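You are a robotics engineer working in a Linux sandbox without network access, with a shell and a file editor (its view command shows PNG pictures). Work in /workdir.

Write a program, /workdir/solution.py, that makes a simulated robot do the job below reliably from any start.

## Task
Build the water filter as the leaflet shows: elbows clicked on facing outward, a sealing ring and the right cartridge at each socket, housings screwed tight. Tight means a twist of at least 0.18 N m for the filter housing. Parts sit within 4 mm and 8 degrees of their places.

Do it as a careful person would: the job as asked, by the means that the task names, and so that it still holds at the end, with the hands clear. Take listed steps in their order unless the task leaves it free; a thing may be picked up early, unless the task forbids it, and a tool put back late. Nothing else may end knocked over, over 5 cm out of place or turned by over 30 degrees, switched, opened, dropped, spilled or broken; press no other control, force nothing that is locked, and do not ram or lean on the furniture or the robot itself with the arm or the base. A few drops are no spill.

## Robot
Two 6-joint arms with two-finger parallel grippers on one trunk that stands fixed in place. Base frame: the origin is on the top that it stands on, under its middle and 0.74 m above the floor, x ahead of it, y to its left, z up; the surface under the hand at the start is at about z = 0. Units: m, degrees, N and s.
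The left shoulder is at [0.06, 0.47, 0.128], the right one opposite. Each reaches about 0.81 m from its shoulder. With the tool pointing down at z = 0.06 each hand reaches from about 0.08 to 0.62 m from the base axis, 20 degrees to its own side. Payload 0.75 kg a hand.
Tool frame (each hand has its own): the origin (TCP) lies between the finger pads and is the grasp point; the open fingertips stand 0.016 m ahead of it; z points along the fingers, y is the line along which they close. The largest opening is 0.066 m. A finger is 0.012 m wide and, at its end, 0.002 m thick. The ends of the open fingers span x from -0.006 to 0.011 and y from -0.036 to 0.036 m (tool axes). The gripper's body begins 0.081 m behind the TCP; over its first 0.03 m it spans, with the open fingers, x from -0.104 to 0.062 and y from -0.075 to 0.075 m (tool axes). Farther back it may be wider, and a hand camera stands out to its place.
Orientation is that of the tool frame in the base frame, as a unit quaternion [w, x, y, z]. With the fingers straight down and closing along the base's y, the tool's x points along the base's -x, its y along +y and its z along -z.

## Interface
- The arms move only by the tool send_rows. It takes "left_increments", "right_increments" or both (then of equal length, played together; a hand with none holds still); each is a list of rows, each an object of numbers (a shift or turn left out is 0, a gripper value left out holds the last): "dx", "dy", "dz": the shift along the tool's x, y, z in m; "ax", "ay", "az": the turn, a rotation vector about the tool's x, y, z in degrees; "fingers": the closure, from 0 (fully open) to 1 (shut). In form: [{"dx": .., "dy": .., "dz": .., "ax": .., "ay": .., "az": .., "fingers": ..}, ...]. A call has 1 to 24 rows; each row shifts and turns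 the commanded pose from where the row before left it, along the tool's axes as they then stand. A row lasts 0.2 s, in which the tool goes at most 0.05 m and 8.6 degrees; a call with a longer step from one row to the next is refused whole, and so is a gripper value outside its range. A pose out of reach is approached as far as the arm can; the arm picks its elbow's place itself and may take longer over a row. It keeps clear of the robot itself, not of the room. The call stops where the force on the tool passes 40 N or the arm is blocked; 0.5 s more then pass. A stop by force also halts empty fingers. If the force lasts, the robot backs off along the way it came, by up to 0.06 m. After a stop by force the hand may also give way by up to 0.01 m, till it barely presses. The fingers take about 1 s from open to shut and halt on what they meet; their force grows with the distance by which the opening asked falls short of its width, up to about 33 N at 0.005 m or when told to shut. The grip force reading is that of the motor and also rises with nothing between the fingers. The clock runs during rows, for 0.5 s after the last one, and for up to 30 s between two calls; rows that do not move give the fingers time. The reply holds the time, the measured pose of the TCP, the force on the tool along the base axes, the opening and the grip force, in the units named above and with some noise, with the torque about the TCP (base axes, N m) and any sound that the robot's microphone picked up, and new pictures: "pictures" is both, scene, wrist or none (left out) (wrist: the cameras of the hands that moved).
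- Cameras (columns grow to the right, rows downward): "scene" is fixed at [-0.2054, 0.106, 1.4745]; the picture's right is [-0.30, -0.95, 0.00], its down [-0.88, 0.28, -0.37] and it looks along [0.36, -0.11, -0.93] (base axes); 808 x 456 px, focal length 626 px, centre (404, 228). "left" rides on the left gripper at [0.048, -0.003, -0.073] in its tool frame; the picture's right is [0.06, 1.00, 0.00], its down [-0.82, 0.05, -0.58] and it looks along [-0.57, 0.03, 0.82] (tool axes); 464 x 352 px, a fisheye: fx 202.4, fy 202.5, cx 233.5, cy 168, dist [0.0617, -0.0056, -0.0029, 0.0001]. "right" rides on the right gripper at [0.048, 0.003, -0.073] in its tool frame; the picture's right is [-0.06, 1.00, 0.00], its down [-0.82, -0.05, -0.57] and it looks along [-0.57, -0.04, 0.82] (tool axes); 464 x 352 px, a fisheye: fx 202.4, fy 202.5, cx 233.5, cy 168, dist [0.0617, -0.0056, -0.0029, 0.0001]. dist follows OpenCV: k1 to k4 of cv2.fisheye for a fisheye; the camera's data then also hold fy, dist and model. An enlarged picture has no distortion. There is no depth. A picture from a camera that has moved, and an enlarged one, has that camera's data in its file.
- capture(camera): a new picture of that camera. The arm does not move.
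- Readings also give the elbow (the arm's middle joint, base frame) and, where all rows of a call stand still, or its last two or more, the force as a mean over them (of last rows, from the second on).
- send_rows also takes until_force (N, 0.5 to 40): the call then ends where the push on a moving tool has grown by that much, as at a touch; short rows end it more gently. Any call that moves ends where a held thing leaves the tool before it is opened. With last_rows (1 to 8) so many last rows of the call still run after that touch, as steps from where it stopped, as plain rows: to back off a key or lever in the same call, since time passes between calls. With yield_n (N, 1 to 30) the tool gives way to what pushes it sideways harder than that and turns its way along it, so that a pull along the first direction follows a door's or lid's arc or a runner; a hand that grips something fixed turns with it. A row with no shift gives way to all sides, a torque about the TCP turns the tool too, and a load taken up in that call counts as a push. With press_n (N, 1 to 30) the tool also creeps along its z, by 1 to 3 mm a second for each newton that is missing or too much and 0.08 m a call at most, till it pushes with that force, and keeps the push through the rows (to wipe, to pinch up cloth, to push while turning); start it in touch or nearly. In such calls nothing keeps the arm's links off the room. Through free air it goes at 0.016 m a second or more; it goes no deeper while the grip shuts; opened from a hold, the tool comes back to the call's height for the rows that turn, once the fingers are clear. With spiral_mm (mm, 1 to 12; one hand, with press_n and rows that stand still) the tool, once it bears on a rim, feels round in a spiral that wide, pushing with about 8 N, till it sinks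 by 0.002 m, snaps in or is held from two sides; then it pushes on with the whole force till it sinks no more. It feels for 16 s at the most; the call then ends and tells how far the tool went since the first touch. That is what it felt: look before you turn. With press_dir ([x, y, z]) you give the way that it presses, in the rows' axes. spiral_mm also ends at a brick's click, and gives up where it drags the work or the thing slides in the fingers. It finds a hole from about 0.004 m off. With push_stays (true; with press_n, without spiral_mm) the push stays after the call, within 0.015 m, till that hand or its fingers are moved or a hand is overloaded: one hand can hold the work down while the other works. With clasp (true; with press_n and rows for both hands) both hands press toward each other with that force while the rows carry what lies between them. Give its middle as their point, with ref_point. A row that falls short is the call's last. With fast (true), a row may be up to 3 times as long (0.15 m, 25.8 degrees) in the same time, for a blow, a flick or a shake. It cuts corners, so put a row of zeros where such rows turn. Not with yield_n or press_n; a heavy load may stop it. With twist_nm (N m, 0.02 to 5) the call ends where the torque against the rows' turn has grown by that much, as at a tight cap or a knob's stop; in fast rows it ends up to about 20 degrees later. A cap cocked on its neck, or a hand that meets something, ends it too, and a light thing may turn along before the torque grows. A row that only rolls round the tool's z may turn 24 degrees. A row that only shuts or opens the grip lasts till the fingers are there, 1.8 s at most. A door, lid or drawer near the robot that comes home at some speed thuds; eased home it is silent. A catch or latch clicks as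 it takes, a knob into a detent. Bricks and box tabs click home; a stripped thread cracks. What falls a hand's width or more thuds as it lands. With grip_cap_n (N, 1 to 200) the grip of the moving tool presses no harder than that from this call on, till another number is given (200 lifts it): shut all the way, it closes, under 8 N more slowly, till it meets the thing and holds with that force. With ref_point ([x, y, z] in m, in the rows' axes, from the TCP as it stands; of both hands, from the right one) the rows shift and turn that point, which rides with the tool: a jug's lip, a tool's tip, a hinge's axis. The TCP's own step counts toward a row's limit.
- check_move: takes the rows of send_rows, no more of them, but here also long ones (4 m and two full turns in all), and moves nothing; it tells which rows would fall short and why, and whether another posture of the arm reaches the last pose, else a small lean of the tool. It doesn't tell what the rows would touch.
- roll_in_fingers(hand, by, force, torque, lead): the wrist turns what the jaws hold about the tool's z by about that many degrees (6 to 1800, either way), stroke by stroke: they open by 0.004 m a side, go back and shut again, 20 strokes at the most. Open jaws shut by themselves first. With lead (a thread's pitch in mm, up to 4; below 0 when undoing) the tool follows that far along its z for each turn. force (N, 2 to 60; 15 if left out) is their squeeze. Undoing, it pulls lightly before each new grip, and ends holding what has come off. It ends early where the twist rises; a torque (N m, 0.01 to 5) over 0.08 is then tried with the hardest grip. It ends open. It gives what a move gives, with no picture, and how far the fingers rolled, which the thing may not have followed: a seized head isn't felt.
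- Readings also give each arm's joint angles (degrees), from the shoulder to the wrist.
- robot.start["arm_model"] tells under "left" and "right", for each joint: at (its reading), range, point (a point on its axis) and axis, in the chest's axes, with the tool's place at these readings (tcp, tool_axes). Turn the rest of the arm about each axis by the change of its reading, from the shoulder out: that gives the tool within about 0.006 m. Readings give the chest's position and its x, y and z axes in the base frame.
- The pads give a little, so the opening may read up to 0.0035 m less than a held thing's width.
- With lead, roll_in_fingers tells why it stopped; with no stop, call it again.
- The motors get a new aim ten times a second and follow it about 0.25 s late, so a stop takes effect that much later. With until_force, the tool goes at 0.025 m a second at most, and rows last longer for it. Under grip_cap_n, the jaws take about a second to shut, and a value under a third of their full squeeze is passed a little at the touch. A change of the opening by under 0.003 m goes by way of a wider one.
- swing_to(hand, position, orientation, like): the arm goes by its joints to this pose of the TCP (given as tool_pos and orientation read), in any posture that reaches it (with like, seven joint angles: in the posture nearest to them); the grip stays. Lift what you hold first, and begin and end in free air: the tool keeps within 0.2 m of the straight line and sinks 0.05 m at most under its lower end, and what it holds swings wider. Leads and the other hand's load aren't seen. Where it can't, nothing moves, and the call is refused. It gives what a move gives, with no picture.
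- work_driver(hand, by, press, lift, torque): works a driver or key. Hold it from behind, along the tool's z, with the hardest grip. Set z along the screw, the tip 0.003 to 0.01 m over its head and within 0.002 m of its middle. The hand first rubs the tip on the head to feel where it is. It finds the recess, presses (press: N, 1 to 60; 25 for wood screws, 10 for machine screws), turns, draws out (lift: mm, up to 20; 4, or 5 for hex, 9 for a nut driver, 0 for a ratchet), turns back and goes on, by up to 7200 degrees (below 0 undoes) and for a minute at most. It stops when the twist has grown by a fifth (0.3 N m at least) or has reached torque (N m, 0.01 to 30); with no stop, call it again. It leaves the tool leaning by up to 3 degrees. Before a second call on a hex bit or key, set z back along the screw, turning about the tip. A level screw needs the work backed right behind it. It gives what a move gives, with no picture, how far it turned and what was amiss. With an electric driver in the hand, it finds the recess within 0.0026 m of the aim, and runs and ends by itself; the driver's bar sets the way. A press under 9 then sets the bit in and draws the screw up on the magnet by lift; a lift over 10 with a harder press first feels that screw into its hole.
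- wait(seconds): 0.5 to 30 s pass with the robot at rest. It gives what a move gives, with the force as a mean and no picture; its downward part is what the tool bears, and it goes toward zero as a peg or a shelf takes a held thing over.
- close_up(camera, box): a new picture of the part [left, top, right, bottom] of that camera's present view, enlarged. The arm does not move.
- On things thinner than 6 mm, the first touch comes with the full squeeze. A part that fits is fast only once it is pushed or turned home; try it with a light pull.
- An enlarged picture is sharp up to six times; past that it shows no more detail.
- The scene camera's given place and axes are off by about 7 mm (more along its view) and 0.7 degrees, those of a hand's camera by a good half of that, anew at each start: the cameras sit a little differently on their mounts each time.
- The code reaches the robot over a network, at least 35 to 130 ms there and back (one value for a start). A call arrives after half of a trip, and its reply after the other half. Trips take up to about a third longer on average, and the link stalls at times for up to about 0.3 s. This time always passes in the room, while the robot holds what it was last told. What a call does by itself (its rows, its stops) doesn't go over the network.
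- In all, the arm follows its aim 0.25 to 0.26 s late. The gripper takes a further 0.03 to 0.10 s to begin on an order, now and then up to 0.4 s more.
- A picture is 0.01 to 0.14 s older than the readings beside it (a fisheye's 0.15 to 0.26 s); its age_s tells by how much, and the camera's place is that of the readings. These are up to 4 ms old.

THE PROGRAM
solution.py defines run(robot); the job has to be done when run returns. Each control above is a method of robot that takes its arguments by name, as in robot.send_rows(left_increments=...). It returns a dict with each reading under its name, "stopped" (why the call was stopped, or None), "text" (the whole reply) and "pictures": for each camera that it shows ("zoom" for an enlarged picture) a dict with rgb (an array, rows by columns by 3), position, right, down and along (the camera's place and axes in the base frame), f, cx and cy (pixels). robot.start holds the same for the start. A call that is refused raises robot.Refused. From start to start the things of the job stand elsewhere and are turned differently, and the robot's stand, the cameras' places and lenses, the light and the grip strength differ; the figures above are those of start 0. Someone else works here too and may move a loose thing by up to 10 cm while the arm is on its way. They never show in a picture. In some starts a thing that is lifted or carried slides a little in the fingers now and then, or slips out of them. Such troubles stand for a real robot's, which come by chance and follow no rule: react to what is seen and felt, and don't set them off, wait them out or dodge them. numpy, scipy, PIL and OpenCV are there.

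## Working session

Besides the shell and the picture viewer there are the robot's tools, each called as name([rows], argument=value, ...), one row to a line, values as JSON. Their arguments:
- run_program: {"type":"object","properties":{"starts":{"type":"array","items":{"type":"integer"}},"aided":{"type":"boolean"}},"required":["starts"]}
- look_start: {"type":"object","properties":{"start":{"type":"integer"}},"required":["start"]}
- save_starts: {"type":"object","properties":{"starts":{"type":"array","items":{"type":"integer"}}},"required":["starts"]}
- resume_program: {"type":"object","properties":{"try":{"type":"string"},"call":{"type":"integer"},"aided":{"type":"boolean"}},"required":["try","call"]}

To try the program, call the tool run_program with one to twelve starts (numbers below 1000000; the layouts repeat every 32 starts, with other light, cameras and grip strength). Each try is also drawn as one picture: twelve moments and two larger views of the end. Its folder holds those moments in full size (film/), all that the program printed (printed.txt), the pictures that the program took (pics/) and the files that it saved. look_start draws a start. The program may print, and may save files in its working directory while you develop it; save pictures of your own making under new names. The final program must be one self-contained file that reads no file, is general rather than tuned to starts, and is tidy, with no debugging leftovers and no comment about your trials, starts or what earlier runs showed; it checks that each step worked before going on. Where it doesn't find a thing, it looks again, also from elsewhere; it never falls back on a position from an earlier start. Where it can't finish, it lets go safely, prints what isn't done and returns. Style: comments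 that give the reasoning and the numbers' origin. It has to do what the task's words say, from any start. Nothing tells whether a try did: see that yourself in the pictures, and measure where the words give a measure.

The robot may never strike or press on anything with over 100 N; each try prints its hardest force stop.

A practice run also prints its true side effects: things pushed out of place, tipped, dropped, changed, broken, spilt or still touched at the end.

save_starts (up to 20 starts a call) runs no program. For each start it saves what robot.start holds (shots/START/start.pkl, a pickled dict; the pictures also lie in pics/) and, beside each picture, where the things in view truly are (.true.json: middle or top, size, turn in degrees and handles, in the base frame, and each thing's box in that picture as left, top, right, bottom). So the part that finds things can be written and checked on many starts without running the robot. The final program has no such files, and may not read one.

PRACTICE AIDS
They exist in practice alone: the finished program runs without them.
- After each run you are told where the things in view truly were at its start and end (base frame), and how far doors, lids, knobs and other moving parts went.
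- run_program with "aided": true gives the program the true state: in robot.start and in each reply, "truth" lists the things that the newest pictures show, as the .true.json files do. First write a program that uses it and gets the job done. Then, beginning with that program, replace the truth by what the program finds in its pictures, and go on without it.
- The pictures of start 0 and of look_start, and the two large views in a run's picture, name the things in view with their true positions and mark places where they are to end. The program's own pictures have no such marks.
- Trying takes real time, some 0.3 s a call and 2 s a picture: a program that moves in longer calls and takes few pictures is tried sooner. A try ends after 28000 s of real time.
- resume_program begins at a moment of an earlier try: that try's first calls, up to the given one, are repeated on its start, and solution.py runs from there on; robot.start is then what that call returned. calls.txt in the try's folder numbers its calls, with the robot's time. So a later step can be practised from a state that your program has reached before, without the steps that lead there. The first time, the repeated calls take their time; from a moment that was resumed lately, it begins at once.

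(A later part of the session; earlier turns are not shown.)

```bash
cd /workdir/src; cat 80_handle.py
```

```text
# ---------------------------------------------------------------------------
# Looking closely at parts, picking them up and putting them down.
# ---------------------------------------------------------------------------


class Handling:
    def __init__(self, bench):
        self.bench, self.planner = bench, Planner(bench)
        # The tool pose of the latest taking or putting.
        self.aim = np.eye(4)

    # -- Looking.

    def close_view(self, arm, part, T, margin):
        return arm.look_closely(apply(T, part.skin()), margin).behind(self.bench.screens([part]))

    def see(self, arm, part, shift, leeway=0.0):
        """Fits a resting part anew, within about shift of where it was; whether it is there."""
        view = self.close_view(arm, part, part.pose, 0.006 + 2 * shift)
        loose = spread_about(part.pose, spread((shift, shift, 0.003), (2, 2, 4)), pose(part.middle))
        found = fit_near(view, part.outline, part.pose, part.unspun(loose))
        if found.support > part.seen:
            part.pose = found.pose
        return found.support > part.seen - leeway

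    def see_held(self, arm):
        """Fits the held part's pose in the hand; whether it was found."""
        part, tool = arm.holding, arm.tool
        # If the wider search finds it where it was, a poorer fit will do.
        for margin, swings, leeway in ((0.01, [0], 0), (0.04, [0, -15, 15, -30, 30, -50, 50], 0.15)):
            view, fits = self.close_view(arm, part, tool @ arm.in_hand, margin), []
            for swing in swings:
                # The fingers fix it across their faces, but it may slide along them, swing, and roll between them.
                T = tool @ pose(axes=ry(swing)) @ arm.in_hand
                loose = spread_about(T, spread((0.004, 0.001, 0.004), (1.5, 6, 2)), tool) + spread(0, (0, 0, 8))
                fits.append(fit_near(view, part.outline, T, part.unspun(loose)))
            found = max(fits, key=lambda each: each.support)
            if found.support > part.seen - leeway * is_near(found.pose, arm.load, 0.003, 5):
                arm.in_hand = inv(tool) @ found.pose
                return True
        return False

    def lookouts(self, part):
        """Takes a hand to one side of a part after another, each unlike those before, and yields its arm."""
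        bench, seen_from = self.bench, []
        for arm in sorted(bench.arms, key=lambda arm: np.linalg.norm(part.middle - arm.shoulder)):
            near = 0.13 + 0.6 * part.height
            poses = bench.viewpoints(arm, part.middle, (near, near + 0.05, near + 0.11), (-15, 0, 15, 30, 45),
                                     range(-90, 91, 30), (0, 90, -90))
            eyes = (poses @ arm.nominal_mount)[:, :3, 3] - part.middle
            lines = part.middle + np.linspace(0.1, 1, 30)[:, None, None] * eyes
            open_view = np.min([block.distance(lines).min(0) for block in bench.screens([part])], 0) > 0.005
            merit = np.where(open_view, -2 * np.linalg.norm(eyes, axis=1), -np.inf)
            while np.isfinite(merit).any():
                k = np.argmax(merit + np.min([np.linalg.norm(unit(eyes) - side, axis=1) for side in seen_from] or [0], 0))
                merit[k] = -np.inf
                bench.rest(bench.other(arm))
                if bench.visit(arm, poses[k]):
                    seen_from.append(unit(eyes[k]))
                    yield arm

    def inspect(self, part):
        """Settles which way round a part lies, where the wide pictures leave that in doubt."""
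        if not part.is_in_doubt:
            return
        views = [self.close_view(arm, part, part.pose, 0.022) for arm in itertools.islice(self.lookouts(part), 3)]
        if not views:
            raise Trouble(f"the {part.name} cannot be looked at")
        found = orientation(views, part)
        if found.support < part.seen:
            raise Trouble(f"the {part.name} is not where it was")
        part.pose = shifted(found.pose, part.middle - apply(found.pose, part.centroid))

    def check_surroundings(self, arm, target, tool):
        """From well back, sees exactly where a part and the tall things round it stand."""
        bench = self.bench
        bench.rest(bench.other(arm))
        poses = np.array([backed(tool, back) for back in (0.16, 0.13, 0.1)])
        poses = poses[bench.space(arm).clearance_at(poses) > 0.01]
        if not len(poses) or not bench.visit(arm, poses[0]):
            return
        view = bench.look_by_landmark(arm, target.middle)
        for part, _ in bench.placed():
            may_topple = part.height > 0.05 and np.linalg.norm(part.middle - target.middle) < 0.25
            if part.seat is None and (part is target or may_topple):
                T = part.grounded()
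                loose = spread_about(T, spread((0.004, 0.004, 0.0005), (0.5, 0.5, 2)), pose(part.middle))
                found = fit_near(view.behind(bench.screens([part])), part.outline, T, part.unspun(loose))
                if found.visible > 0.6 * len(part.outline(apply(inv(T), view.eye)).arrays()[0]):
                    if found.support < 0.7 * part.least_support:
                        raise Trouble(f"the {part.name} has been moved")
                    if found.support > 0.75:
                        part.pose = found.pose

    def choose_move(self, part, seat):
        """The next move toward the seat, as planned after a look from where the hand will come."""
        move = self.planner.plan(part, seat)
        if move.arm is not None:
            before = part.pose = part.grounded()
            self.check_surroundings(move.arm, part, move.rest @ move.grip)
            if gap(before, part.pose)[0] > 0.001:
                move = self.planner.plan(part, seat)
        if move.arm is None:
            raise Trouble(f"no way was found to bring the {part.name} to its place")
        return move

    # -- Taking and leaving.

    def move_in(self, arm, tool):
        """Goes straight to a pose close to things, and does not push on if something is in the way."""
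        # Heights are known to a few millimetres only, so the fingertips may meet the table that much sooner.
        above = shifted(tool, 0.004 * Z)
        is_stopped = arm.glide(above, 0.05) or gap(arm.tool, above)[0] > 0.012
        if not is_stopped:
            arm.settle(tool)
        if is_stopped or gap(arm.tool, tool)[0] > 0.007:
            raise Trouble(f"the {arm.side} hand met something")

    def lower(self, arm, goal, height, step):
        """Takes the held part to a height over its goal in steps, each of which corrects the last.

        Tells whether it got there rather than coming to bear on something."""
        above = arm.load[2, 3] - goal[2, 3]
        for _ in range(int(abs(above - height) / step) + 5):
            level = max(height, above - step)
            arm.glide(shifted(goal, level * Z) @ inv(arm.in_hand), 0.04)
            above = arm.load[2, 3] - goal[2, 3]
            if abs(above - height) < 0.0015 or (above - level > step / 4 and arm.bears):
                break
        return above < height + 0.004

    def reach(self, arm, part, grip_pose):
        """Brings the open fingers round a part, looking at it twice on the way in."""
        bench = self.bench
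        bench.rest(bench.other(arm))
        arm.set_opening(part.opening)
        self.aim = part.pose @ grip_pose
        bench.travel(arm, backed(self.aim, STAND_OFF))
        arm.retreat = arm.tool
        # The second look only has to show that it is still there.
        for shift, leeway, back in ((0.005, 0, 0.025), (0.002, 0.15, 0)):
            if not self.see(arm, part, shift, leeway):
                raise Trouble(f"the {part.name} is not where it was")
            self.move_in(arm, backed(part.pose @ grip_pose, back))

    def squeeze(self, arm, part, grip_pose):
        arm.set_opening(0)
        # The pads give by up to 3.5 mm, and a housing's tube is as much thinner than its collar.
        if not -0.009 < arm.width - np.ptp(part.gripped(grip_pose) @ grip_pose[:3, 1]) < 0.004:
            raise Trouble(f"the fingers closed to {arm.width:.3f} m on the {part.name}")

    def pick(self, part, move):
        """Takes a part up; whether it is fit to be carried. One that has slid in the fingers is put back."""
        arm, part.pose = move.arm, move.rest
        self.reach(arm, part, move.grip)
        tool = arm.tool
        self.squeeze(arm, part, move.grip)
        in_hand = inv(tool) @ part.pose
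        # Closing draws the part to the middle between the fingers.
        across = apply(in_hand, part.gripped(move.grip))[:, 1]
        in_hand = shifted(in_hand, -Y * (across.min() + across.max()) / 2)
        arm.holding, arm.in_hand, arm.retreat = part, in_hand, shifted(tool, move.lift * Z)
        arm.glide(arm.retreat, 0.06)
        if not self.see_held(arm):
            arm.glide(tool, 0.04)
            self.let_go(arm)
            raise Trouble(f"the {part.name} was not seen in the hand")
        arm.retreat = None
        # A sound grip is within 3 mm of where the pictures put it.
        has_slid = gap(inv(in_hand), inv(arm.in_hand))[0] > 0.007
        if has_slid:
            self.set_down(arm, [part.pose])
        return not has_slid

    def withdraw(self, arm, opening):
        """Opens the fingers and draws them straight back."""
        arm.set_opening(opening)
        start, arm.retreat = arm.tool, None
        for back in (0.02, STAND_OFF):
            arm.glide(backed(start, back), 0.06)

    def let_go(self, arm):
        part = arm.holding
        part.pose = arm.load
        arm.holding = None
        self.withdraw(arm, part.opening)

    def set_down(self, arm, stages):
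        """Stands or lays the held part on the table, in whichever of these poses suits the hand best."""
        part = arm.holding
        for height in (LIFT, 0.015):
            goal = self.planner.best_pose(arm, stages, LIFT)
            self.aim = goal @ inv(arm.in_hand)
            self.bench.travel(arm, shifted(self.aim, height * Z))
            self.see_held(arm)
            stages = [goal]
        arm.retreat = arm.tool
        self.lower(arm, goal, part.drop + 0.002, 0.004)
        arm.press(2, 6)
        self.let_go(arm)
        part.pose = shifted(goal, (part.pose - goal)[:3, 3] * [1, 1, 0])
        if not self.see(arm, part, 0.005):
            raise Trouble(f"the {part.name} did not stay as it was set down")

    def make_room(self, part):
        """Stands those loose parts elsewhere that keep the hand from this one."""
        for _ in range(4):
            blocker = self.planner.blocker(part)
            if blocker is None:
                return
            self.inspect(blocker)
            move = self.choose_move(blocker, None)
            if self.pick(blocker, move):
                self.set_down(move.arm, [move.stage])

    def lay_down(self, arm):
        """The last resort: lowers the held part as it hangs until it touches, over a free spot if it gets to one."""
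        part = arm.holding
        for spot in self.planner.free_spots(part, part.height / 2 + 0.035, 6):
            if self.bench.visit(arm, shifted(arm.tool, spot + 0.12 * Z - apply(arm.load, part.centroid))):
                break
        lowest = apply(arm.load, part.skin())[:, 2].min()
        arm.glide(shifted(arm.tool, -lowest * Z), 0.04, until_force=6)
        self.let_go(arm)

    def free_hand(self, arm):
        """After a mishap: draws the hand back, and puts down what it holds."""
        if arm.holding is None:
            arm.set_opening(OPEN if arm.retreat is None else arm.width + 0.014)
        if arm.retreat is not None:
            retreat, arm.retreat = arm.retreat, None
            arm.glide(retreat, 0.05)
        if arm.holding is not None:
            with contextlib.suppress(Trouble):
                self.set_down(arm, self.planner.stages(arm.holding, False) + self.planner.stages(arm.holding, True))
        if arm.holding is not None:
            self.lay_down(arm)
        arm.set_opening(OPEN)
```

```bash
cd /workdir/src; cat 00_head.py 40_arm.py
```

```text
"""Builds the drinking water filter."""

import contextlib
import copy
import itertools
import math
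import re

import cv2
import numpy as np
from scipy.sparse.csgraph import dijkstra
from scipy.spatial.transform import Rotation
# ---------------------------------------------------------------------------
# The arms: kinematics, the error of their readings, and moving them.
# ---------------------------------------------------------------------------

SIDES = ("left", "right")
# Link sizes and joint ranges are those of robot.start["arm_model"]. The six moving
# joints are counted the same way in both arms: the left arm reads three of them negated.
UPPER_ARM, FOREARM, HAND = np.array([0.06, 0.0, 0.3]), 0.3, 0.2
JOINT_SIGNS = {"left": np.array([-1, 1, 1, -1, 1, -1]), "right": np.ones(6)}
JOINT_AXES = (2, 1, 1, 2, 1, 2)
# Kept inside the ranges by what the readings may be off, and clear of the two
# singular postures: the straight elbow (11 degrees) and the straight wrist (0).
LOWEST = np.array([-120.0, -80, 23, -140, 14, -168])
HIGHEST = np.array([120.0, 66, 165, 140, 121, 168])
# A joint sticks until its aim is ahead of it by these degrees, and these more for each N m
# that it bears: nine tenths of what small steps to and fro measure, so as not to overshoot.
STICTION, STICTION_BY_LOAD = np.array([0.16, 0.22, 0.28, 0.14, 0.21, 0.12]), np.array([0, 0.08, 0, 0, 0, 0])


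class Trouble(Exception):
    """A step did not work out."""


class NoWay(Trouble):
    """An arm did not get where it was sent."""


def spins(axis, degrees):
    c, s = np.cos(np.radians(degrees)), np.sin(np.radians(degrees))
    R = np.zeros(np.shape(degrees) + (3, 3))
    i, j = (axis + 1) % 3, (axis + 2) % 3
    R[..., axis, axis], R[..., i, i], R[..., j, j], R[..., j, i], R[..., i, j] = 1, c, c, s, -s
    return R


def links(q, shoulder):
    """Elbow, wrist, tool pose and joint axes for joint angles (..., 6)."""
    R, frames = np.eye(3), []
    for k, axis in enumerate(JOINT_AXES):
        R = R @ spins(axis, q[..., k])
        frames.append(R)
    elbow = shoulder + frames[1] @ UPPER_ARM
    wrist = elbow + FOREARM * frames[2][..., 2]
    tool = np.zeros(q.shape[:-1] + (4, 4))
    tool[..., :3, :3], tool[..., :3, 3], tool[..., 3, 3] = R, wrist + HAND * R[..., 2], 1
    return elbow, wrist, tool, np.stack([F[..., axis] for F, axis in zip(frames, JOINT_AXES)], -2)


def joints_for(tool, shoulder):
    """Joint angles, elbow up and wrist bent down, for tool poses (..., 4, 4)."""
    R = tool[..., :3, :3]
    wrist = tool[..., :3, 3] - HAND * R[..., 2] - shoulder
    out = np.hypot(wrist[..., 0], wrist[..., 1])
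    upper, crank = np.linalg.norm(UPPER_ARM), math.atan2(UPPER_ARM[0], UPPER_ARM[2])
    bend = np.arccos(np.clip((out ** 2 + wrist[..., 2] ** 2 - upper ** 2 - FOREARM ** 2) / (2 * upper * FOREARM), -1, 1))
    lean = np.arctan2(out, wrist[..., 2]) - np.arctan2(FOREARM * np.sin(bend), upper + FOREARM * np.cos(bend))
    first = np.degrees([np.arctan2(wrist[..., 1], wrist[..., 0]), lean - crank, bend + crank])
    M = np.swapaxes(spins(2, first[0]) @ spins(1, first[1] + first[2]), -1, -2) @ R
    last = np.degrees([np.arctan2(M[..., 1, 2], M[..., 0, 2]), np.arccos(np.clip(M[..., 2, 2], -1, 1)),
                       np.arctan2(M[..., 2, 1], -M[..., 2, 0])])
    return np.moveaxis(np.concatenate([first, last]), 0, -1)


def in_range(q):
    return np.all((q >= LOWEST) & (q <= HIGHEST), -1)


def quaternion_pose(position, wxyz):
    return pose(position, Rotation.from_quat(np.roll(wxyz, -1)).as_matrix())


class Arm:
    """One arm. Its poses are the true ones, as far as the calibration knows them."""

    # The readings' error: each joint's offset (degrees), each joint's sag (degrees for
    # each N m of weight it bears), the camera's place on its mount (m, rad) and a shift
    # of the whole arm (m). These are their standard deviations before any picture.
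    OFFSET, SAG, MOUNT, SHIFT = slice(0, 6), slice(6, 12), slice(12, 18), slice(18, 21)
    ERROR_SPREAD = np.r_[1, 1, 1.5, 2.5, 2.5, 4, 0.01, 0.15, 0.4, 1, 1, 1, [0.004] * 3, [0.006] * 3, [0.0015] * 3]

    def __init__(self, link, side):
        self.link, self.side = link, side
        start = link.reply
        self.shoulder = np.add(start["chest position"], start["arm_model"][side]["point"][1])
        self.lens = View(start["pictures"][side])
        self.nominal_mount = inv(self.read_pose) @ self.lens.read_pose
        self.calibration = None
        self.heading = np.zeros(6)
        self.holding = self.in_hand = None
        # While the hand is close to things: the free pose to which it can go straight back.
        self.retreat = None

    def frozen(self):
        """The arm as it reads now. Its poses still gain from what the calibration learns later."""
        arm = copy.copy(self)
        arm.link = copy.copy(self.link)
        return arm

    @property
    def error(self):
        return self.calibration.state[self.calibration.span[self.side]]

    def reading(self, name):
        return np.array(self.link.reply[f"{self.side}_{name}"])

    @property
    def read_pose(self):
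        return quaternion_pose(self.reading("tool_pos"), self.reading("orientation"))

    @property
    def read_joints(self):
        return np.delete(self.reading("joint angles"), 2) * JOINT_SIGNS[self.side]

    @property
    def width(self):
        return float(self.reading("grip_width"))

    @property
    def bears(self):
        """Whether the hand or its load rests on something. In free air the upward force reads under 4 N."""
        return self.reading("contact_force")[2] > 6

    @property
    def load(self):
        """The held part's pose."""
        return self.tool @ self.in_hand

    def weight_on(self, q):
        """The torque of gravity on each joint. Rough masses do, since the sag's size is fitted."""
        elbow, wrist, tool, axes = links(q, self.shoulder)
        masses = ((0.8, 1, (self.shoulder + elbow) / 2), (0.7, 2, (elbow + wrist) / 2),
                  (0.8, 5, apply(tool, [-0.01, 0, -0.11])))
        pivots = np.array([self.shoulder, self.shoulder, elbow, wrist, wrist, wrist])
        return sum((np.arange(6) <= last) * (np.cross(at - pivots, -9.81 * mass * Z) * axes).sum(1)
                   for mass, last, at in masses)

    def joint_error(self, q, error):
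        return error[self.OFFSET] + error[self.SAG] * self.weight_on(q)

    def tool_under(self, error):
        q = self.read_joints
        read, true = links(np.array([q, q + self.joint_error(q, error)]), self.shoulder)[2]
        return shifted(true @ inv(read) @ self.read_pose, error[self.SHIFT])

    def mount_under(self, error):
        return nudge(self.nominal_mount, error[self.MOUNT])

    @property
    def tool(self):
        return self.tool_under(self.error)

    @property
    def camera(self):
        return self.tool @ self.mount_under(self.error)

    @property
    def origin(self):
        return self.shoulder + self.error[self.SHIFT]

    def joints_for(self, tool):
        return joints_for(np.asarray(tool), self.origin)

    @property
    def joints(self):
        """The true joint angles now."""
        q = self.read_joints
        q = q + self.joint_error(q, self.error)
        finer = self.joints_for(self.tool)
        return finer if np.abs(finer - q).max() < 3 else q

    def send(self, rows, **options):
        reply = self.link.call("send_rows", **{f"{self.side}_increments": rows}, **options)
        if reply["stopped"]:
            # A stop sets the aim to where the arm is, so that no joint is led any more.
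            self.heading = np.zeros(6)
        # No part is as thin as this between the fingers.
        if self.holding is not None and self.width < 0.008:
            lost, self.holding = self.holding, None
            raise Trouble(f"the {lost.name} has slipped out of the fingers")
        return reply

    def rows_along(self, path, boldness):
        """Rows that take the tool through these joint angles, leading each joint by a share of its stiction."""
        aims, turned_at = [], self.joints
        for q in [turned_at, *path]:
            moves = np.abs(q - turned_at) > 0.08
            self.heading = np.where(moves, np.sign(q - turned_at), self.heading)
            turned_at = np.where(moves, q, turned_at)
            lead = boldness * self.heading * (STICTION + STICTION_BY_LOAD * np.abs(self.weight_on(q)))
            aims.append(q + lead - self.joint_error(q, self.error))
        tools, rows = links(np.array(aims), self.shoulder)[2], []
        for a, b in zip(tools, tools[1:]):
            step = difference(a, b)
            parts = int(max(np.linalg.norm(step[:3]) / 0.049, np.linalg.norm(step[3:]) / 0.148)) + 1
            for k in range(parts):
                shift = Rotation.from_rotvec(-step[3:] * k / parts).apply(step[:3]) / parts
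                values = np.r_[shift, np.degrees(step[3:]) / parts]
                rows.append(dict(zip(("dx", "dy", "dz", "ax", "ay", "az"), values.tolist())))
        return rows

    def paced(self, corners, speed):
        """Joint angles, one set for each row, along straight joint paths with a gentle start and end."""
        corners = np.vstack([self.joints, corners])
        fine = np.vstack([corners[:1]] + [np.linspace(a, b, 2 + int(np.abs(b - a).max()))[1:]
                                          for a, b in zip(corners, corners[1:])])
        tools = links(fine, self.origin)[2]
        way = np.linalg.norm(np.diff(tools[:, :3, 3], axis=0), axis=1)
        swing = np.linalg.norm(np.diff(tools[:, :3, :3], axis=0), axis=(1, 2)) / math.sqrt(2)
        # A row lasts 0.2 s. A turn counts as the way of a point 0.3 m out, so that at
        # the top speed of 0.2 m/s it stays under the 8.6 degrees that a row may have.
        cost = np.r_[0, np.cumsum(np.maximum(way, 0.3 * swing) / (0.2 * speed) + 1e-9)]
        n = int(cost[-1] + min(2, 3 * cost[-1])) + 1
        pace = np.minimum(1, np.minimum(np.arange(1, n + 1), np.arange(n, 0, -1)) / 3)
        at = np.cumsum(pace) / pace.sum() * cost[-1]
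        return np.array([np.interp(at, cost, column) for column in fine.T]).T

    def follow(self, corners, speed=0.2, boldness=1.0, **options):
        """Moves through the joint angles; tells why the robot stopped short, if it did."""
        rows = self.rows_along(self.paced(corners, speed), boldness) + [{}]
        for first in range(0, len(rows), 24):
            stopped = self.send(rows[first:first + 24], **options)["stopped"]
            if stopped:
                return stopped
        return None

    def line_to(self, tool):
        """Joint angles along the straight line to a tool pose."""
        start = self.tool
        step = difference(start, tool)
        n = 1 + int(max(np.linalg.norm(step[:3]) / 0.005, np.linalg.norm(step[3:]) / 0.05))
        path = np.vstack([self.joints, self.joints_for([nudge(start, step * k / n) for k in range(1, n + 1)])])
        path = np.unwrap(path, period=360, axis=0)
        if np.abs(np.diff(path, axis=0)).max() > 25:
            raise NoWay("the arm cannot go straight there")
        return path[1:]

    def glide(self, tool, speed=0.1, **options):
        return self.follow(self.line_to(tool), speed, **options)

    def settle(self, tool, point=(0, 0, 0), across=0.0012, tries=5):
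        """Corrects until a point of the tool is where it would be in that pose, or just above what it bears on."""
        boldness, last_miss = 1.0, np.zeros(3)
        for _ in range(tries):
            miss = apply(self.tool, point) - apply(tool, point)
            # Where the last correction left more than half of the miss on the other side, the lead was too much.
            if miss @ last_miss < -0.5 * last_miss @ last_miss:
                boldness *= 0.6
            last_miss = miss
            if self.bears and miss[2] > -0.001:
                tool = shifted(tool, (miss[2] + 0.001) * Z)
            elif np.hypot(*miss[:2]) < across and abs(miss[2]) < 0.0015 and gap(self.tool, tool)[1] < 1:
                return
            self.glide(tool, boldness=boldness)

    def press(self, newtons, rows, **options):
        """Pushes straight down for so many rows."""
        down = -self.read_pose[2, :3]
        return self.send([{}] * rows, press_n=newtons, press_dir=down.tolist(), **options)

    def set_opening(self, width, force=200):
        self.send([{"fingers": float(np.clip(1 - width / OPEN, 0, 1))}, {}], grip_cap_n=force)

    def view(self, picture):
        return self.masked(View(picture, self.camera))

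    def masked(self, view):
        return view.without([apply(self.tool, solid) for solid in gripper_solids(self.width)], int(view.focal[0] / 80))

    def picture(self):
        return self.link.ask("capture", camera=self.side)["pictures"][self.side]

    def look(self):
        return self.view(self.picture())

    def look_closely(self, points, margin):
        """An enlarged picture that takes in the points and a margin (m) round them."""
        wide = self.lens.at(self.camera)
        pixels = np.clip(wide.pixels(points), 0, wide.size)
        border = margin * wide.focal[0] / np.linalg.norm(points - wide.eye, axis=1).min()
        low = np.clip(pixels.min(0) - border, 0, wide.size - 24)
        high = np.clip(pixels.max(0) + border, low + 24, wide.size)
        reply = self.link.ask("close_up", camera=self.side, box=np.r_[low, high].astype(int).tolist())
        return self.view(reply["pictures"]["zoom"])


class Link:
    """The robot and its newest readings."""

    def __init__(self, robot):
        self.robot, self.reply, self.sounds = robot, robot.start, []

    def ask(self, name, **arguments):
        try:
            return getattr(self.robot, name)(**arguments)
        except self.robot.Refused as refusal:
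            raise Trouble(f"the robot refused {name}: {refusal}") from refusal

    def call(self, name, **arguments):
        reply = self.ask(name, **arguments)
        self.reply = {**self.reply, **reply}
        self.sounds += [word for line in re.findall("heard:.*", reply["text"]) for word in re.findall(r"\w+", line)[1:]]
        return reply


class Landmark:
    """A big thing that stands flat on the table. Its x, y and heading belong to the calibration's state."""

    def __init__(self, calibration, first, outline):
        self.calibration, self.span, self.outline = calibration, slice(first, first + 3), outline
        self.found = False

    def pose_under(self, state):
        x, y, yaw = state[self.span]
        return pose((x, y, 0), rz(yaw))

    @property
    def pose(self):
        return self.pose_under(self.calibration.state)

    def loosen(self, shift, degrees):
        self.calibration.covariance[self.span, self.span] += np.diag([shift, shift, degrees]) ** 2

    def guess(self, T, shift, degrees):
        """Forgets where it was."""
        self.calibration.state[self.span] = T[0, 3], T[1, 3], heading(T[:3, 0])
        self.calibration.covariance[self.span] = self.calibration.covariance[:, self.span] = 0
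        self.loosen(shift, degrees)


class Calibration:
    """A Kalman filter for the errors of both arms and the places of the base and the two boards."""

    # What the error model leaves over, at the tool.
    UNEXPLAINED = spread(0.0008, 0.25)
    # Fewer points of a landmark's outline than this might be any straight edge.
    LEAST_POINTS = 50

    def __init__(self, arms):
        n = len(Arm.ERROR_SPREAD)
        self.state = np.zeros(9 + 2 * n)
        self.covariance = np.diag(np.r_[np.ones(9), Arm.ERROR_SPREAD, Arm.ERROR_SPREAD] ** 2)
        self.base = Landmark(self, 0, base_outline)
        self.boards = [Landmark(self, first, board_outline) for first in (3, 6)]
        self.span = {arm.side: slice(9 + k * n, 9 + (k + 1) * n) for k, arm in enumerate(arms)}
        for arm in arms:
            arm.calibration = self

    def slopes(self, predict):
        here = predict(self.state)
        return np.array([difference(here, predict(self.state + step)) for step in 1e-4 * np.eye(len(self.state))]).T / 1e-4

    def learn(self, predict, seen, noise):
        """Takes in one pose that a camera saw; refuses it if it lies over five deviations off."""
        slopes, miss = self.slopes(predict), difference(predict(self.state), seen)
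        weight = np.linalg.inv(slopes @ self.covariance @ slopes.T + noise)
        if miss @ weight @ miss > 45:
            return False
        gain = self.covariance @ slopes.T @ weight
        self.state = self.state + gain @ miss
        self.covariance = self.covariance - gain @ slopes @ self.covariance
        self.covariance = (self.covariance + self.covariance.T) / 2
        return True

    def in_camera(self, arm, landmark):
        """The landmark's pose in the arm's camera, as a function of the state."""
        cameras = {}

        def predict(state):
            error = state[self.span[arm.side]]
            if error.tobytes() not in cameras:
                cameras[error.tobytes()] = inv(arm.tool_under(error) @ arm.mount_under(error))
            return cameras[error.tobytes()] @ landmark.pose_under(state)
        return predict

    def sight(self, arm, view, landmark):
        """The landmark's pose as this view shows it, or None. The filter learns from it."""
        predict, expected = self.in_camera(arm, landmark), landmark.pose
        slopes, unexplained = self.slopes(predict), spread_about(expected, self.UNEXPLAINED, arm.tool)
        covariance = slopes @ self.covariance @ slopes.T + unexplained
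        loose = 4 * covariance + spread(0.002, 0.5)
        for start in (expected, None):
            start = search(view, landmark.outline, expected, loose) if start is None else start
            found = fit([view], landmark.outline, start, 4 * loose, expected)
            if found.support > 0.8 and found.count > self.LEAST_POINTS:
                local = fit([view], landmark.outline, found.pose, covariance, expected, reaches=(2, 2))
                if self.learn(predict, inv(view.pose) @ found.pose, np.linalg.inv(found.information + np.eye(6)) + unexplained):
                    # The same pose relative to the camera, whose own pose has just been corrected.
                    return arm.camera @ inv(view.pose) @ local.pose
        return None

    def learn_mount(self, arm, picture):
        """Finds the camera's place on the hand from the open, empty fingers in its picture."""
        def tool_in_camera(state):
            return inv(arm.mount_under(state[self.span[arm.side]]))

        view, outline = View(picture, arm.camera), fingers_outline(arm.width)
        # Only the step from the nearly black fingers counts, not steps among lighter things.
        view.log = np.minimum(view.log, np.float32(math.log(120)))
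        loose = spread_about(arm.tool, spread(0.004, 0.4), view.pose)
        found = fit([view], outline, search(view, outline, arm.tool, loose), 4 * loose, arm.tool)
        if found.support < 0.9:
            return False
        noise = np.linalg.inv(found.information + np.eye(6)) + spread(0.0002, 0.1)
        return self.learn(tool_in_camera, inv(view.pose) @ found.pose, noise)
```

```bash
cd /workdir/src; cat 70_bench.py 90_job.py
```

```text
# ---------------------------------------------------------------------------
# The workbench: what is known to stand on it, and looking it over.
# ---------------------------------------------------------------------------

# Poses of the right hand (x, y, z, azimuth, lean, roll) from which each spot of its half
# of the table shows from three sides or more. The left hand uses their mirror images.
LOOKOUTS = np.array([(0.27, -0.42, 0.37, 0, 20, 0), (0.3, -0.3, 0.37, 20, 15, 0), (0.2, -0.18, 0.28, 104, -15, 90),
                     (0.32, -0.12, 0.29, 53, 0, 90), (0.38, -0.24, 0.29, 36, 0, 90), (0.38, -0.4, 0.28, 49, -15, -45),
                     (0.38, -0.54, 0.28, 28, -15, -45), (0.26, -0.48, 0.29, -43, -15, -45)])
# How a thing that stands flat on the table may be off its first guess.
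FLAT = spread((0.01, 0.01, 0.001), (0.2, 0.2, 3))


class Bench:
    def __init__(self, robot):
        self.link = Link(robot)
        self.arms = [Arm(self.link, side) for side in SIDES]
        self.calibration = Calibration(self.arms)
        self.base, self.boards, self.leaflet = self.calibration.base, self.calibration.boards, None
        self.elbows = [Elbow("blue elbow", "blue"), Elbow("green elbow", "green")]
        self.rings = [Ring("sealing ring", "red") for _ in SOCKETS]
        self.cartridges = [Cartridge("sediment cartridge", "white"), Cartridge("carbon cartridge", "black"),
                           Cartridge("membrane cartridge", "blue")]
        self.housings = [Housing("filter housing", "white") for _ in SOCKETS]
        self.parts = self.elbows + self.rings + self.cartridges + self.housings
        self.surveyed = False
        self.random = np.random.default_rng(0)

    def other(self, arm):
        return self.arms[1 - self.arms.index(arm)]

    def placed(self, but=()):
        """(part, pose) of the found parts that are in no hand."""
        held = [arm.holding for arm in self.arms]
        return [(part, part.pose if part.seat is None else self.base.pose @ part.seat) for part in self.parts
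                if part.pose is not None and part not in held and part not in but]

    # -- What is in the way.

    def robot_blocks(self):
        """The mast between the arms, and the arms' stands."""
        stands = [Block(pose(arm.shoulder * [1, 1, 0]), 0.105, 0.05) for arm in self.arms]
        return [Block(pose((0, 0, 0.4)), 0.06, 0.4)] + stands

    def board_blocks(self):
        blocks = []
        for T in (board.pose for board in self.boards if board.found):
            blocks.append(Block(T @ pose((0, 0, BOARD[2] / 2)), *BOARD / 2))
            # The ribs run along whichever side of a board has a raised ring.
            ribs = [Block(T @ side @ pose((RIBS_OUT, 0, 0)), *RIBS_HALF, RIB_TOP) for side in headings(0, 360, 90)]
            for ring, at in self.placed():
                if ring in self.rings and ring.middle[2] > (BOARD[2] + RIB_TOP + ring.height) / 2:
                    nearest = min(ribs, key=lambda block: abs(apply(block.into, at[:3, 3])[0]))
                    if nearest.distance(at[:3, 3]) < 0.02 and nearest not in blocks:
                        blocks.append(nearest)
        return blocks

    def blocks(self, but=()):
        """All that stands on the table."""
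        blocks = self.robot_blocks()
        # Until it is found, the leaflet may be anywhere at the back of the table.
        blocks.append(Block(pose((0.65, 0, 0)), 0.17, 0.45, LEAFLET_TOP[2] + 0.01) if self.leaflet is None
                      else leaflet_block(self.leaflet))
        if not self.surveyed:
            return blocks + [Block(pose((0.4, 0, 0)), 0.3, 0.7, TALLEST)]
        blocks += base_blocks(self.base.pose) + self.board_blocks()
        return blocks + [block for part, T in self.placed(but) for block in blocks_at(T, part.cylinders())]

    def screens(self, but=()):
        """All that may hide a thing from a camera."""
        poses = self.placed(but) + [(arm.holding, arm.load) for arm in self.arms
                                    if arm.holding is not None and arm.holding not in but]
        screens = [block for part, T in poses for block in blocks_at(T, part.opaque())]
        if self.base.found and self.base not in but:
            screens += base_blocks(self.base.pose)
        return screens

    def space(self, arm):
        other = self.other(arm)
        elbow, wrist, tool, _ = links(other.joints, other.origin)
        limbs = [rod(other.origin, elbow, 0.07), rod(elbow, wrist, 0.06), rod(wrist, tool[:3, 3], 0.11)]
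        load = [] if arm.holding is None else [balls(apply(arm.in_hand, arm.holding.skin()), 0.002)]
        return Space(arm, self.blocks() + limbs, arm.width, *load)

    # -- Getting about.

    def travel(self, arm, tool):
        """Takes the arm to a tool pose through free air."""
        goal = arm.joints_for(tool)
        if not in_range(goal):
            raise NoWay(f"the {arm.side} arm cannot reach there")
        stopped = arm.follow(self.space(arm).route(goal))
        if not is_near(arm.tool, tool, 0.03, 8):
            raise NoWay(f"the {arm.side} arm fell short by {gap(arm.tool, tool)[0]:.3f} m ({stopped})")

    def visit(self, arm, tool):
        """Travels to a pose that is only one of many that would do; whether it got there."""
        try:
            self.travel(arm, tool)
        except NoWay:
            return False
        return True

    def rest(self, arm):
        """Parks the hand high up near its shoulder, clear of the other arm and of the parts."""
        side = np.sign(arm.shoulder[1])
        tool = pose(arm.shoulder * [1, 1, 0] + [0.2, -0.06 * side, 0.3], leaning(-17 * side, 15))
        if not is_near(arm.tool, tool, 0.03, 20):
            self.travel(arm, tool)

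    def viewpoints(self, arm, target, distances, leans, swings, rolls):
        """Free tool poses that show the target in the upper part of the picture, above the fingers."""
        azimuth, poses = heading(target - arm.origin), []
        sight = unit([-0.2, 0, 1])
        for distance, lean, swing, roll in itertools.product(distances, leans, swings, rolls):
            axes = leaning(azimuth + swing, lean, roll)
            poses.append(pose(target - axes @ (distance * sight + arm.nominal_mount[:3, 3]), axes))
        poses = np.array(poses)
        return poses[self.space(arm).clearance_at(poses) > MARGIN]

    # -- The base, and the calibration that rests on it.

    def base_in_sight(self, arm, tools):
        """For each tool pose, how many times as much of the base's outline would show as a sighting needs."""
        lens, screens, counts = arm.masked(arm.lens.at(arm.camera)), self.screens([self.base, arm.holding]), []
        for tool in tools:
            load = [] if arm.holding is None else blocks_at(tool @ arm.in_hand, arm.holding.opaque())
            view = lens.at(tool @ arm.nominal_mount).behind(screens + load)
            points = apply(self.base.pose, visible_edges(view, base_outline, self.base.pose)[0])
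            counts.append(view.shows(view.pixels(points)).sum())
        return np.array(counts) / Calibration.LEAST_POINTS

    def sight(self, arm, view, landmark, shift=0.0, degrees=0.0):
        """A landmark's pose as this view shows it, or None. It may have moved by about so much."""
        before = self.calibration.covariance.copy()
        landmark.loosen(shift, degrees)
        seen = self.calibration.sight(arm, view.behind(self.screens([landmark])), landmark)
        if seen is None:
            self.calibration.covariance = before
        return seen

    def look_by_landmark(self, arm, point):
        """A view whose pose is taken from the landmark next to the point, so that it agrees with the survey."""
        picture = arm.picture()
        marks = [mark for mark in (self.base, *self.boards) if mark.found]
        for mark in sorted(marks, key=lambda mark: np.linalg.norm(mark.pose[:3, 3] - point))[:2]:
            seen = self.sight(arm, arm.view(picture), mark, 0.001, 0.3)
            if seen is not None:
                return arm.view(picture).at(mark.pose @ inv(seen) @ arm.camera)
        return arm.view(picture)

    def spot_base(self, shots, evidence):
        """Seeks the base afresh in pictures, each with the arm as it stood; whether it was found."""
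        before = self.base.pose
        for T in itertools.chain(*evidence.proposals(base_outline, headings(0, 360, 3), 3, 2)):
            self.base.guess(T, 0.02, 5)
            nearest = sorted(shots, key=lambda shot: gap(shot[0].camera, T)[0])[:6]
            if sum(self.sight(arm, arm.view(picture), self.base) is not None for arm, picture in nearest):
                self.base.found = True
                return True
        self.base.guess(before, 0.002, 1)
        return False

    def find_base(self, arm):
        for target in ((0.27, -0.03, 0), (0.25, 0.1, 0), (0.25, -0.16, 0), (0.4, -0.03, 0), (0.15, -0.03, 0)):
            poses = self.viewpoints(arm, np.array(target), (0.4, 0.35), (10, 20, 30), (0, 20, -20), (0, 30, -30))
            if len(poses) and self.visit(arm, poses[0]):
                picture = arm.picture()
                if self.spot_base([(arm, picture)], Evidence([arm.view(picture)])):
                    return
        raise Trouble("the filter base was not found")

    def calibrate(self, arm):
        """Views the base from postures as unlike each other as may be."""
        for _ in range(3):
            self.calibration.learn_mount(arm, arm.picture())
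        for attempt in range(3):
            if attempt or not self.base.found:
                self.find_base(arm)
            poses = self.viewpoints(arm, self.base.pose[:3, 3], (0.29, 0.36), (-15, 0, 15, 30, 45),
                                    (-50, -25, 0, 25, 50), (-90, -45, 0, 45, 90))
            postures, chosen = arm.joints_for(poses) * [1, 1, 1, 1.5, 1.5, 0.5], []
            for _ in range(7):
                apart = np.linalg.norm(postures[:, None] - postures[chosen or [attempt]], axis=-1).min(1)
                chosen.append(int(apart.argmax()))
            sightings = [self.visit(arm, poses[k]) and self.sight(arm, arm.look(), self.base) is not None
                         for k in sorted(chosen, key=lambda k: postures[k, 5])]
            if sum(sightings) >= 4:
                return
        raise Trouble(f"the {arm.side} hand's camera could not be calibrated")

    # -- Looking the table over.

    def look_round(self, scatter):
        """Pictures from all lookouts, each with the arm as it stood. With scatter, from somewhat elsewhere."""
        shots = []
        for arm in self.arms:
            side = -np.sign(arm.shoulder[1])
            for lookout in LOOKOUTS * [1, side, 1, side, 1, side]:
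                tries = lookout + scatter * self.random.normal(size=(20, 6)) * [0.05, 0.05, 0.01, 15, 10, 30]
                poses = np.array([pose(each[:3], leaning(*each[3:])) for each in tries])
                poses = poses[self.space(arm).clearance_at(poses) > MARGIN]
                if len(poses) and self.visit(arm, poses[0]):
                    shots.append((arm.frozen(), arm.picture()))
            self.rest(arm)
        return shots

    def find_fixtures(self, shots):
        """Finds the base, the boards and the leaflet. The boards carry the calibration out to the table's sides."""
        views = [arm.view(picture) for arm, picture in shots]
        evidence = Evidence(views)
        nearest = sorted(shots, key=lambda shot: gap(shot[0].camera, self.base.pose)[0])[:6]
        self.base.loosen(0.001, 0.3)
        if not sum(self.sight(arm, arm.view(picture), self.base) is not None for arm, picture in nearest):
            self.spot_base(shots, evidence)
        evidence.clear(base_blocks(self.base.pose))
        fits = [fit(showing(views, T[:3, 3], 8) or views, board_outline, T, FLAT, reaches=(5, 3, 2, 2))
                for T, in evidence.proposals(board_outline, headings(0, 90, 2), 4, 1)]
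        for board, found in zip(self.boards, sorted(fits, key=lambda each: -each.support)):
            board.guess(found.pose, 0.01, 2)
            near = [shot for shot in shots if gap(shot[0].camera, found.pose)[0] < 0.47]
            sightings = [self.calibration.sight(arm, arm.view(picture), board) is not None for arm, picture in near]
            board.found = any(sightings) or found.support > 0.55
        evidence.clear(self.board_blocks(), 0.012)
        # The leaflet faces the robot, more or less.
        fits = [fit(showing(views, T[:3, 3], 8) or views, leaflet_outline, T, FLAT, reaches=(8, 5, 3, 2))
                for T, in evidence.proposals(leaflet_outline, headings(-120, -60, 1), 8, 1)]
        found = max(fits, key=lambda each: each.support, default=None)
        if found is not None and found.support > 0.55:
            self.leaflet = found.pose

    def find_parts(self, shots, last_seen):
        """Finds all parts that are not yet fitted, those that are easiest to tell first."""
        for part in self.parts:
            if part.seat is None:
                part.pose = None
        views, base = [arm.view(picture) for arm, picture in shots], self.base.pose
        evidence = Evidence(views)
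        evidence.clear(self.robot_blocks() + [Block(pose(arm.shoulder), 0.1, 0.1) for arm in self.arms], 0.015)
        evidence.clear([block for part, T in self.placed() for block in blocks_at(T, part.cylinders())], 0.003)
        evidence.clear([] if self.leaflet is None else [leaflet_block(self.leaflet)], 0)
        labels = [Block(base @ pose((c[0], LABEL_Y, SLAB[2])), *LABEL_HALF, 0.004) for c in SOCKETS]
        white, black, blue = self.cartridges
        for group, known in ((self.rings, []), (self.elbows[1:], []), ([blue], labels), (self.elbows[:1], []),
                             ([black], base_blocks(base)), (self.housings, []), ([white], [])):
            evidence.clear(known)
            missing = [part for part in group if part.pose is None]
            if missing:
                screens = self.screens()
                poses = sought(evidence, [view.behind(screens) for view in views], missing[0], len(missing),
                               [last_seen[part] for part in missing])
                for part, T in zip(missing, poses):
                    part.pose = T
                    evidence.clear(blocks_at(T, part.cylinders()))

    def survey(self):
        """Looks the whole table over, and again from elsewhere while something is missing."""
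        for arm in self.arms:
            self.rest(arm)
        again, self.surveyed, shots = self.surveyed, False, []
        last_seen = {part: part.pose for part in self.parts}
        for scatter in (again, True, True):
            shots += self.look_round(scatter)
            self.find_fixtures(shots)
            self.find_parts(shots, last_seen)
            if self.leaflet is not None and all(part.pose is not None for part in self.parts):
                break
        self.surveyed = True
# ---------------------------------------------------------------------------
# The job, in the leaflet's order.
# ---------------------------------------------------------------------------

ATTEMPTS = 7
# A picture that shows nothing of what is sought may also end in a fit that cannot be solved.
SETBACKS = (Trouble, ArithmeticError, LookupError, ValueError)


class Job:
    def __init__(self, robot):
        self.bench = Bench(robot)
        self.hands = Fitting(self.bench)
        self.tight = []

    def steps(self):
        """(the parts of which one is needed, its seat on the base) for each step."""
        bench = self.bench
        # The blue elbow goes on IN and the green one on OUT, each with its spout away from the other.
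        steps = [([elbow], pose((*stem, elbow.level), rz(yaw))) for elbow, stem, yaw in zip(bench.elbows, STEMS, (180, 0))]
        for parts in (bench.rings, bench.cartridges, bench.housings):
            seats = [pose((*socket, parts[0].level)) for socket in SOCKETS]
            # The farthest socket comes first, so that the hand need not reach over what it has fitted.
            for k in np.argsort([-apply(bench.base.pose, seat[:3, 3])[0] for seat in seats]):
                steps.append(([parts[k]] if parts is bench.cartridges else parts, seats[k]))
        return steps

    def prepare(self):
        bench = self.bench
        for arm in bench.arms:
            bench.rest(arm)
        for arm in bench.arms:
            bench.calibrate(arm)
            bench.rest(arm)
        bench.survey()

    def recover(self):
        self.hands.planner.shunned.append(self.hands.aim)
        for arm in self.bench.arms:
            self.hands.free_hand(arm)
        self.bench.survey()

    def fit(self, parts, seat):
        """Brings whichever of the loose parts is easiest to handle to the seat."""
        hands, goal = self.hands, self.bench.base.pose @ seat
        loose = [part for part in parts if part.pose is not None and part.seat is None]
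        if not loose:
            raise Trouble(f"no {parts[0].name} was found")
        # After a mishap one may lie on the seat, in the way of the others or even as it should.
        there = [part for part in loose if np.linalg.norm(part.middle - apply(goal, part.centroid)) < 0.03]
        part = min(there or loose, key=lambda part: hands.planner.plan(part, seat, direct_only=True).cost)
        if there and part.kind != "elbow":
            lies = part.pose
            if hands.is_seated(part, seat):
                part.seat = seat
                return
            part.pose = lies
        hands.inspect(part)
        hands.make_room(part)
        for _ in range(6):
            move = hands.choose_move(part, seat)
            if not hands.pick(part, move):
                continue
            if move.stage is None:
                return self.confirm(part, hands.insert(move.arm, seat), move.arm)
            hands.set_down(move.arm, [move.stage])
        raise Trouble(f"the {part.name} gets no nearer to its place")

    def confirm(self, part, seat, arm):
        if not self.hands.is_seated(part, seat, arm):
            if part.kind != "elbow":
                raise Trouble(f"the {part.name} does not sit right")
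            # It has clicked, and pulling it off again would lift the base.
            print(f"The {part.name} has clicked on, but does not look right.")
        part.seat = seat

    def screw(self, housing):
        arm = self.hands.screw(housing)
        self.confirm(housing, shifted(housing.seat, -THREAD * Z), arm)
        self.tight.append(housing)

    def fitted(self, parts, seat):
        """The one of the parts that has been fitted there, or None."""
        return next((part for part in parts if part.seat is not None and gap(part.seat, seat)[0] < 0.02), None)

    def is_done(self, parts, seat):
        part = self.fitted(parts, seat)
        return part is not None and (part.kind != "housing" or part in self.tight)

    def do(self, parts, seat):
        if self.fitted(parts, seat) is None:
            self.fit(parts, seat)
        if not self.is_done(parts, seat):
            self.screw(self.fitted(parts, seat))

    def persist(self, step, *arguments):
        """Tries a step until it works, with the hands cleared and the table looked over anew in between."""
        for attempt in range(ATTEMPTS):
            try:
                if attempt and step != self.prepare:
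                    self.recover()
                return step(*arguments)
            except SETBACKS as setback:
                print(f"Setback: {setback}.")
        raise Trouble(f"{ATTEMPTS} attempts at a step have failed")

    def build(self):
        self.persist(self.prepare)
        for parts, seat in self.steps():
            self.persist(self.do, parts, seat)

    def finish(self):
        for arm in self.bench.arms:
            try:
                self.hands.free_hand(arm)
                self.bench.rest(arm)
            except SETBACKS as setback:
                print(f"The {arm.side} hand could not be cleared: {setback}.")
        undone = [parts[0].name for parts, seat in self.steps() if not self.is_done(parts, seat)]
        print(f"Not done: {', '.join(undone)}." if undone else "The filter is built.")


def run(robot):
    job = Job(robot)
    try:
        job.build()
    except Trouble as trouble:
        print(f"Giving up: {trouble}.")
    finally:
        job.finish()
```

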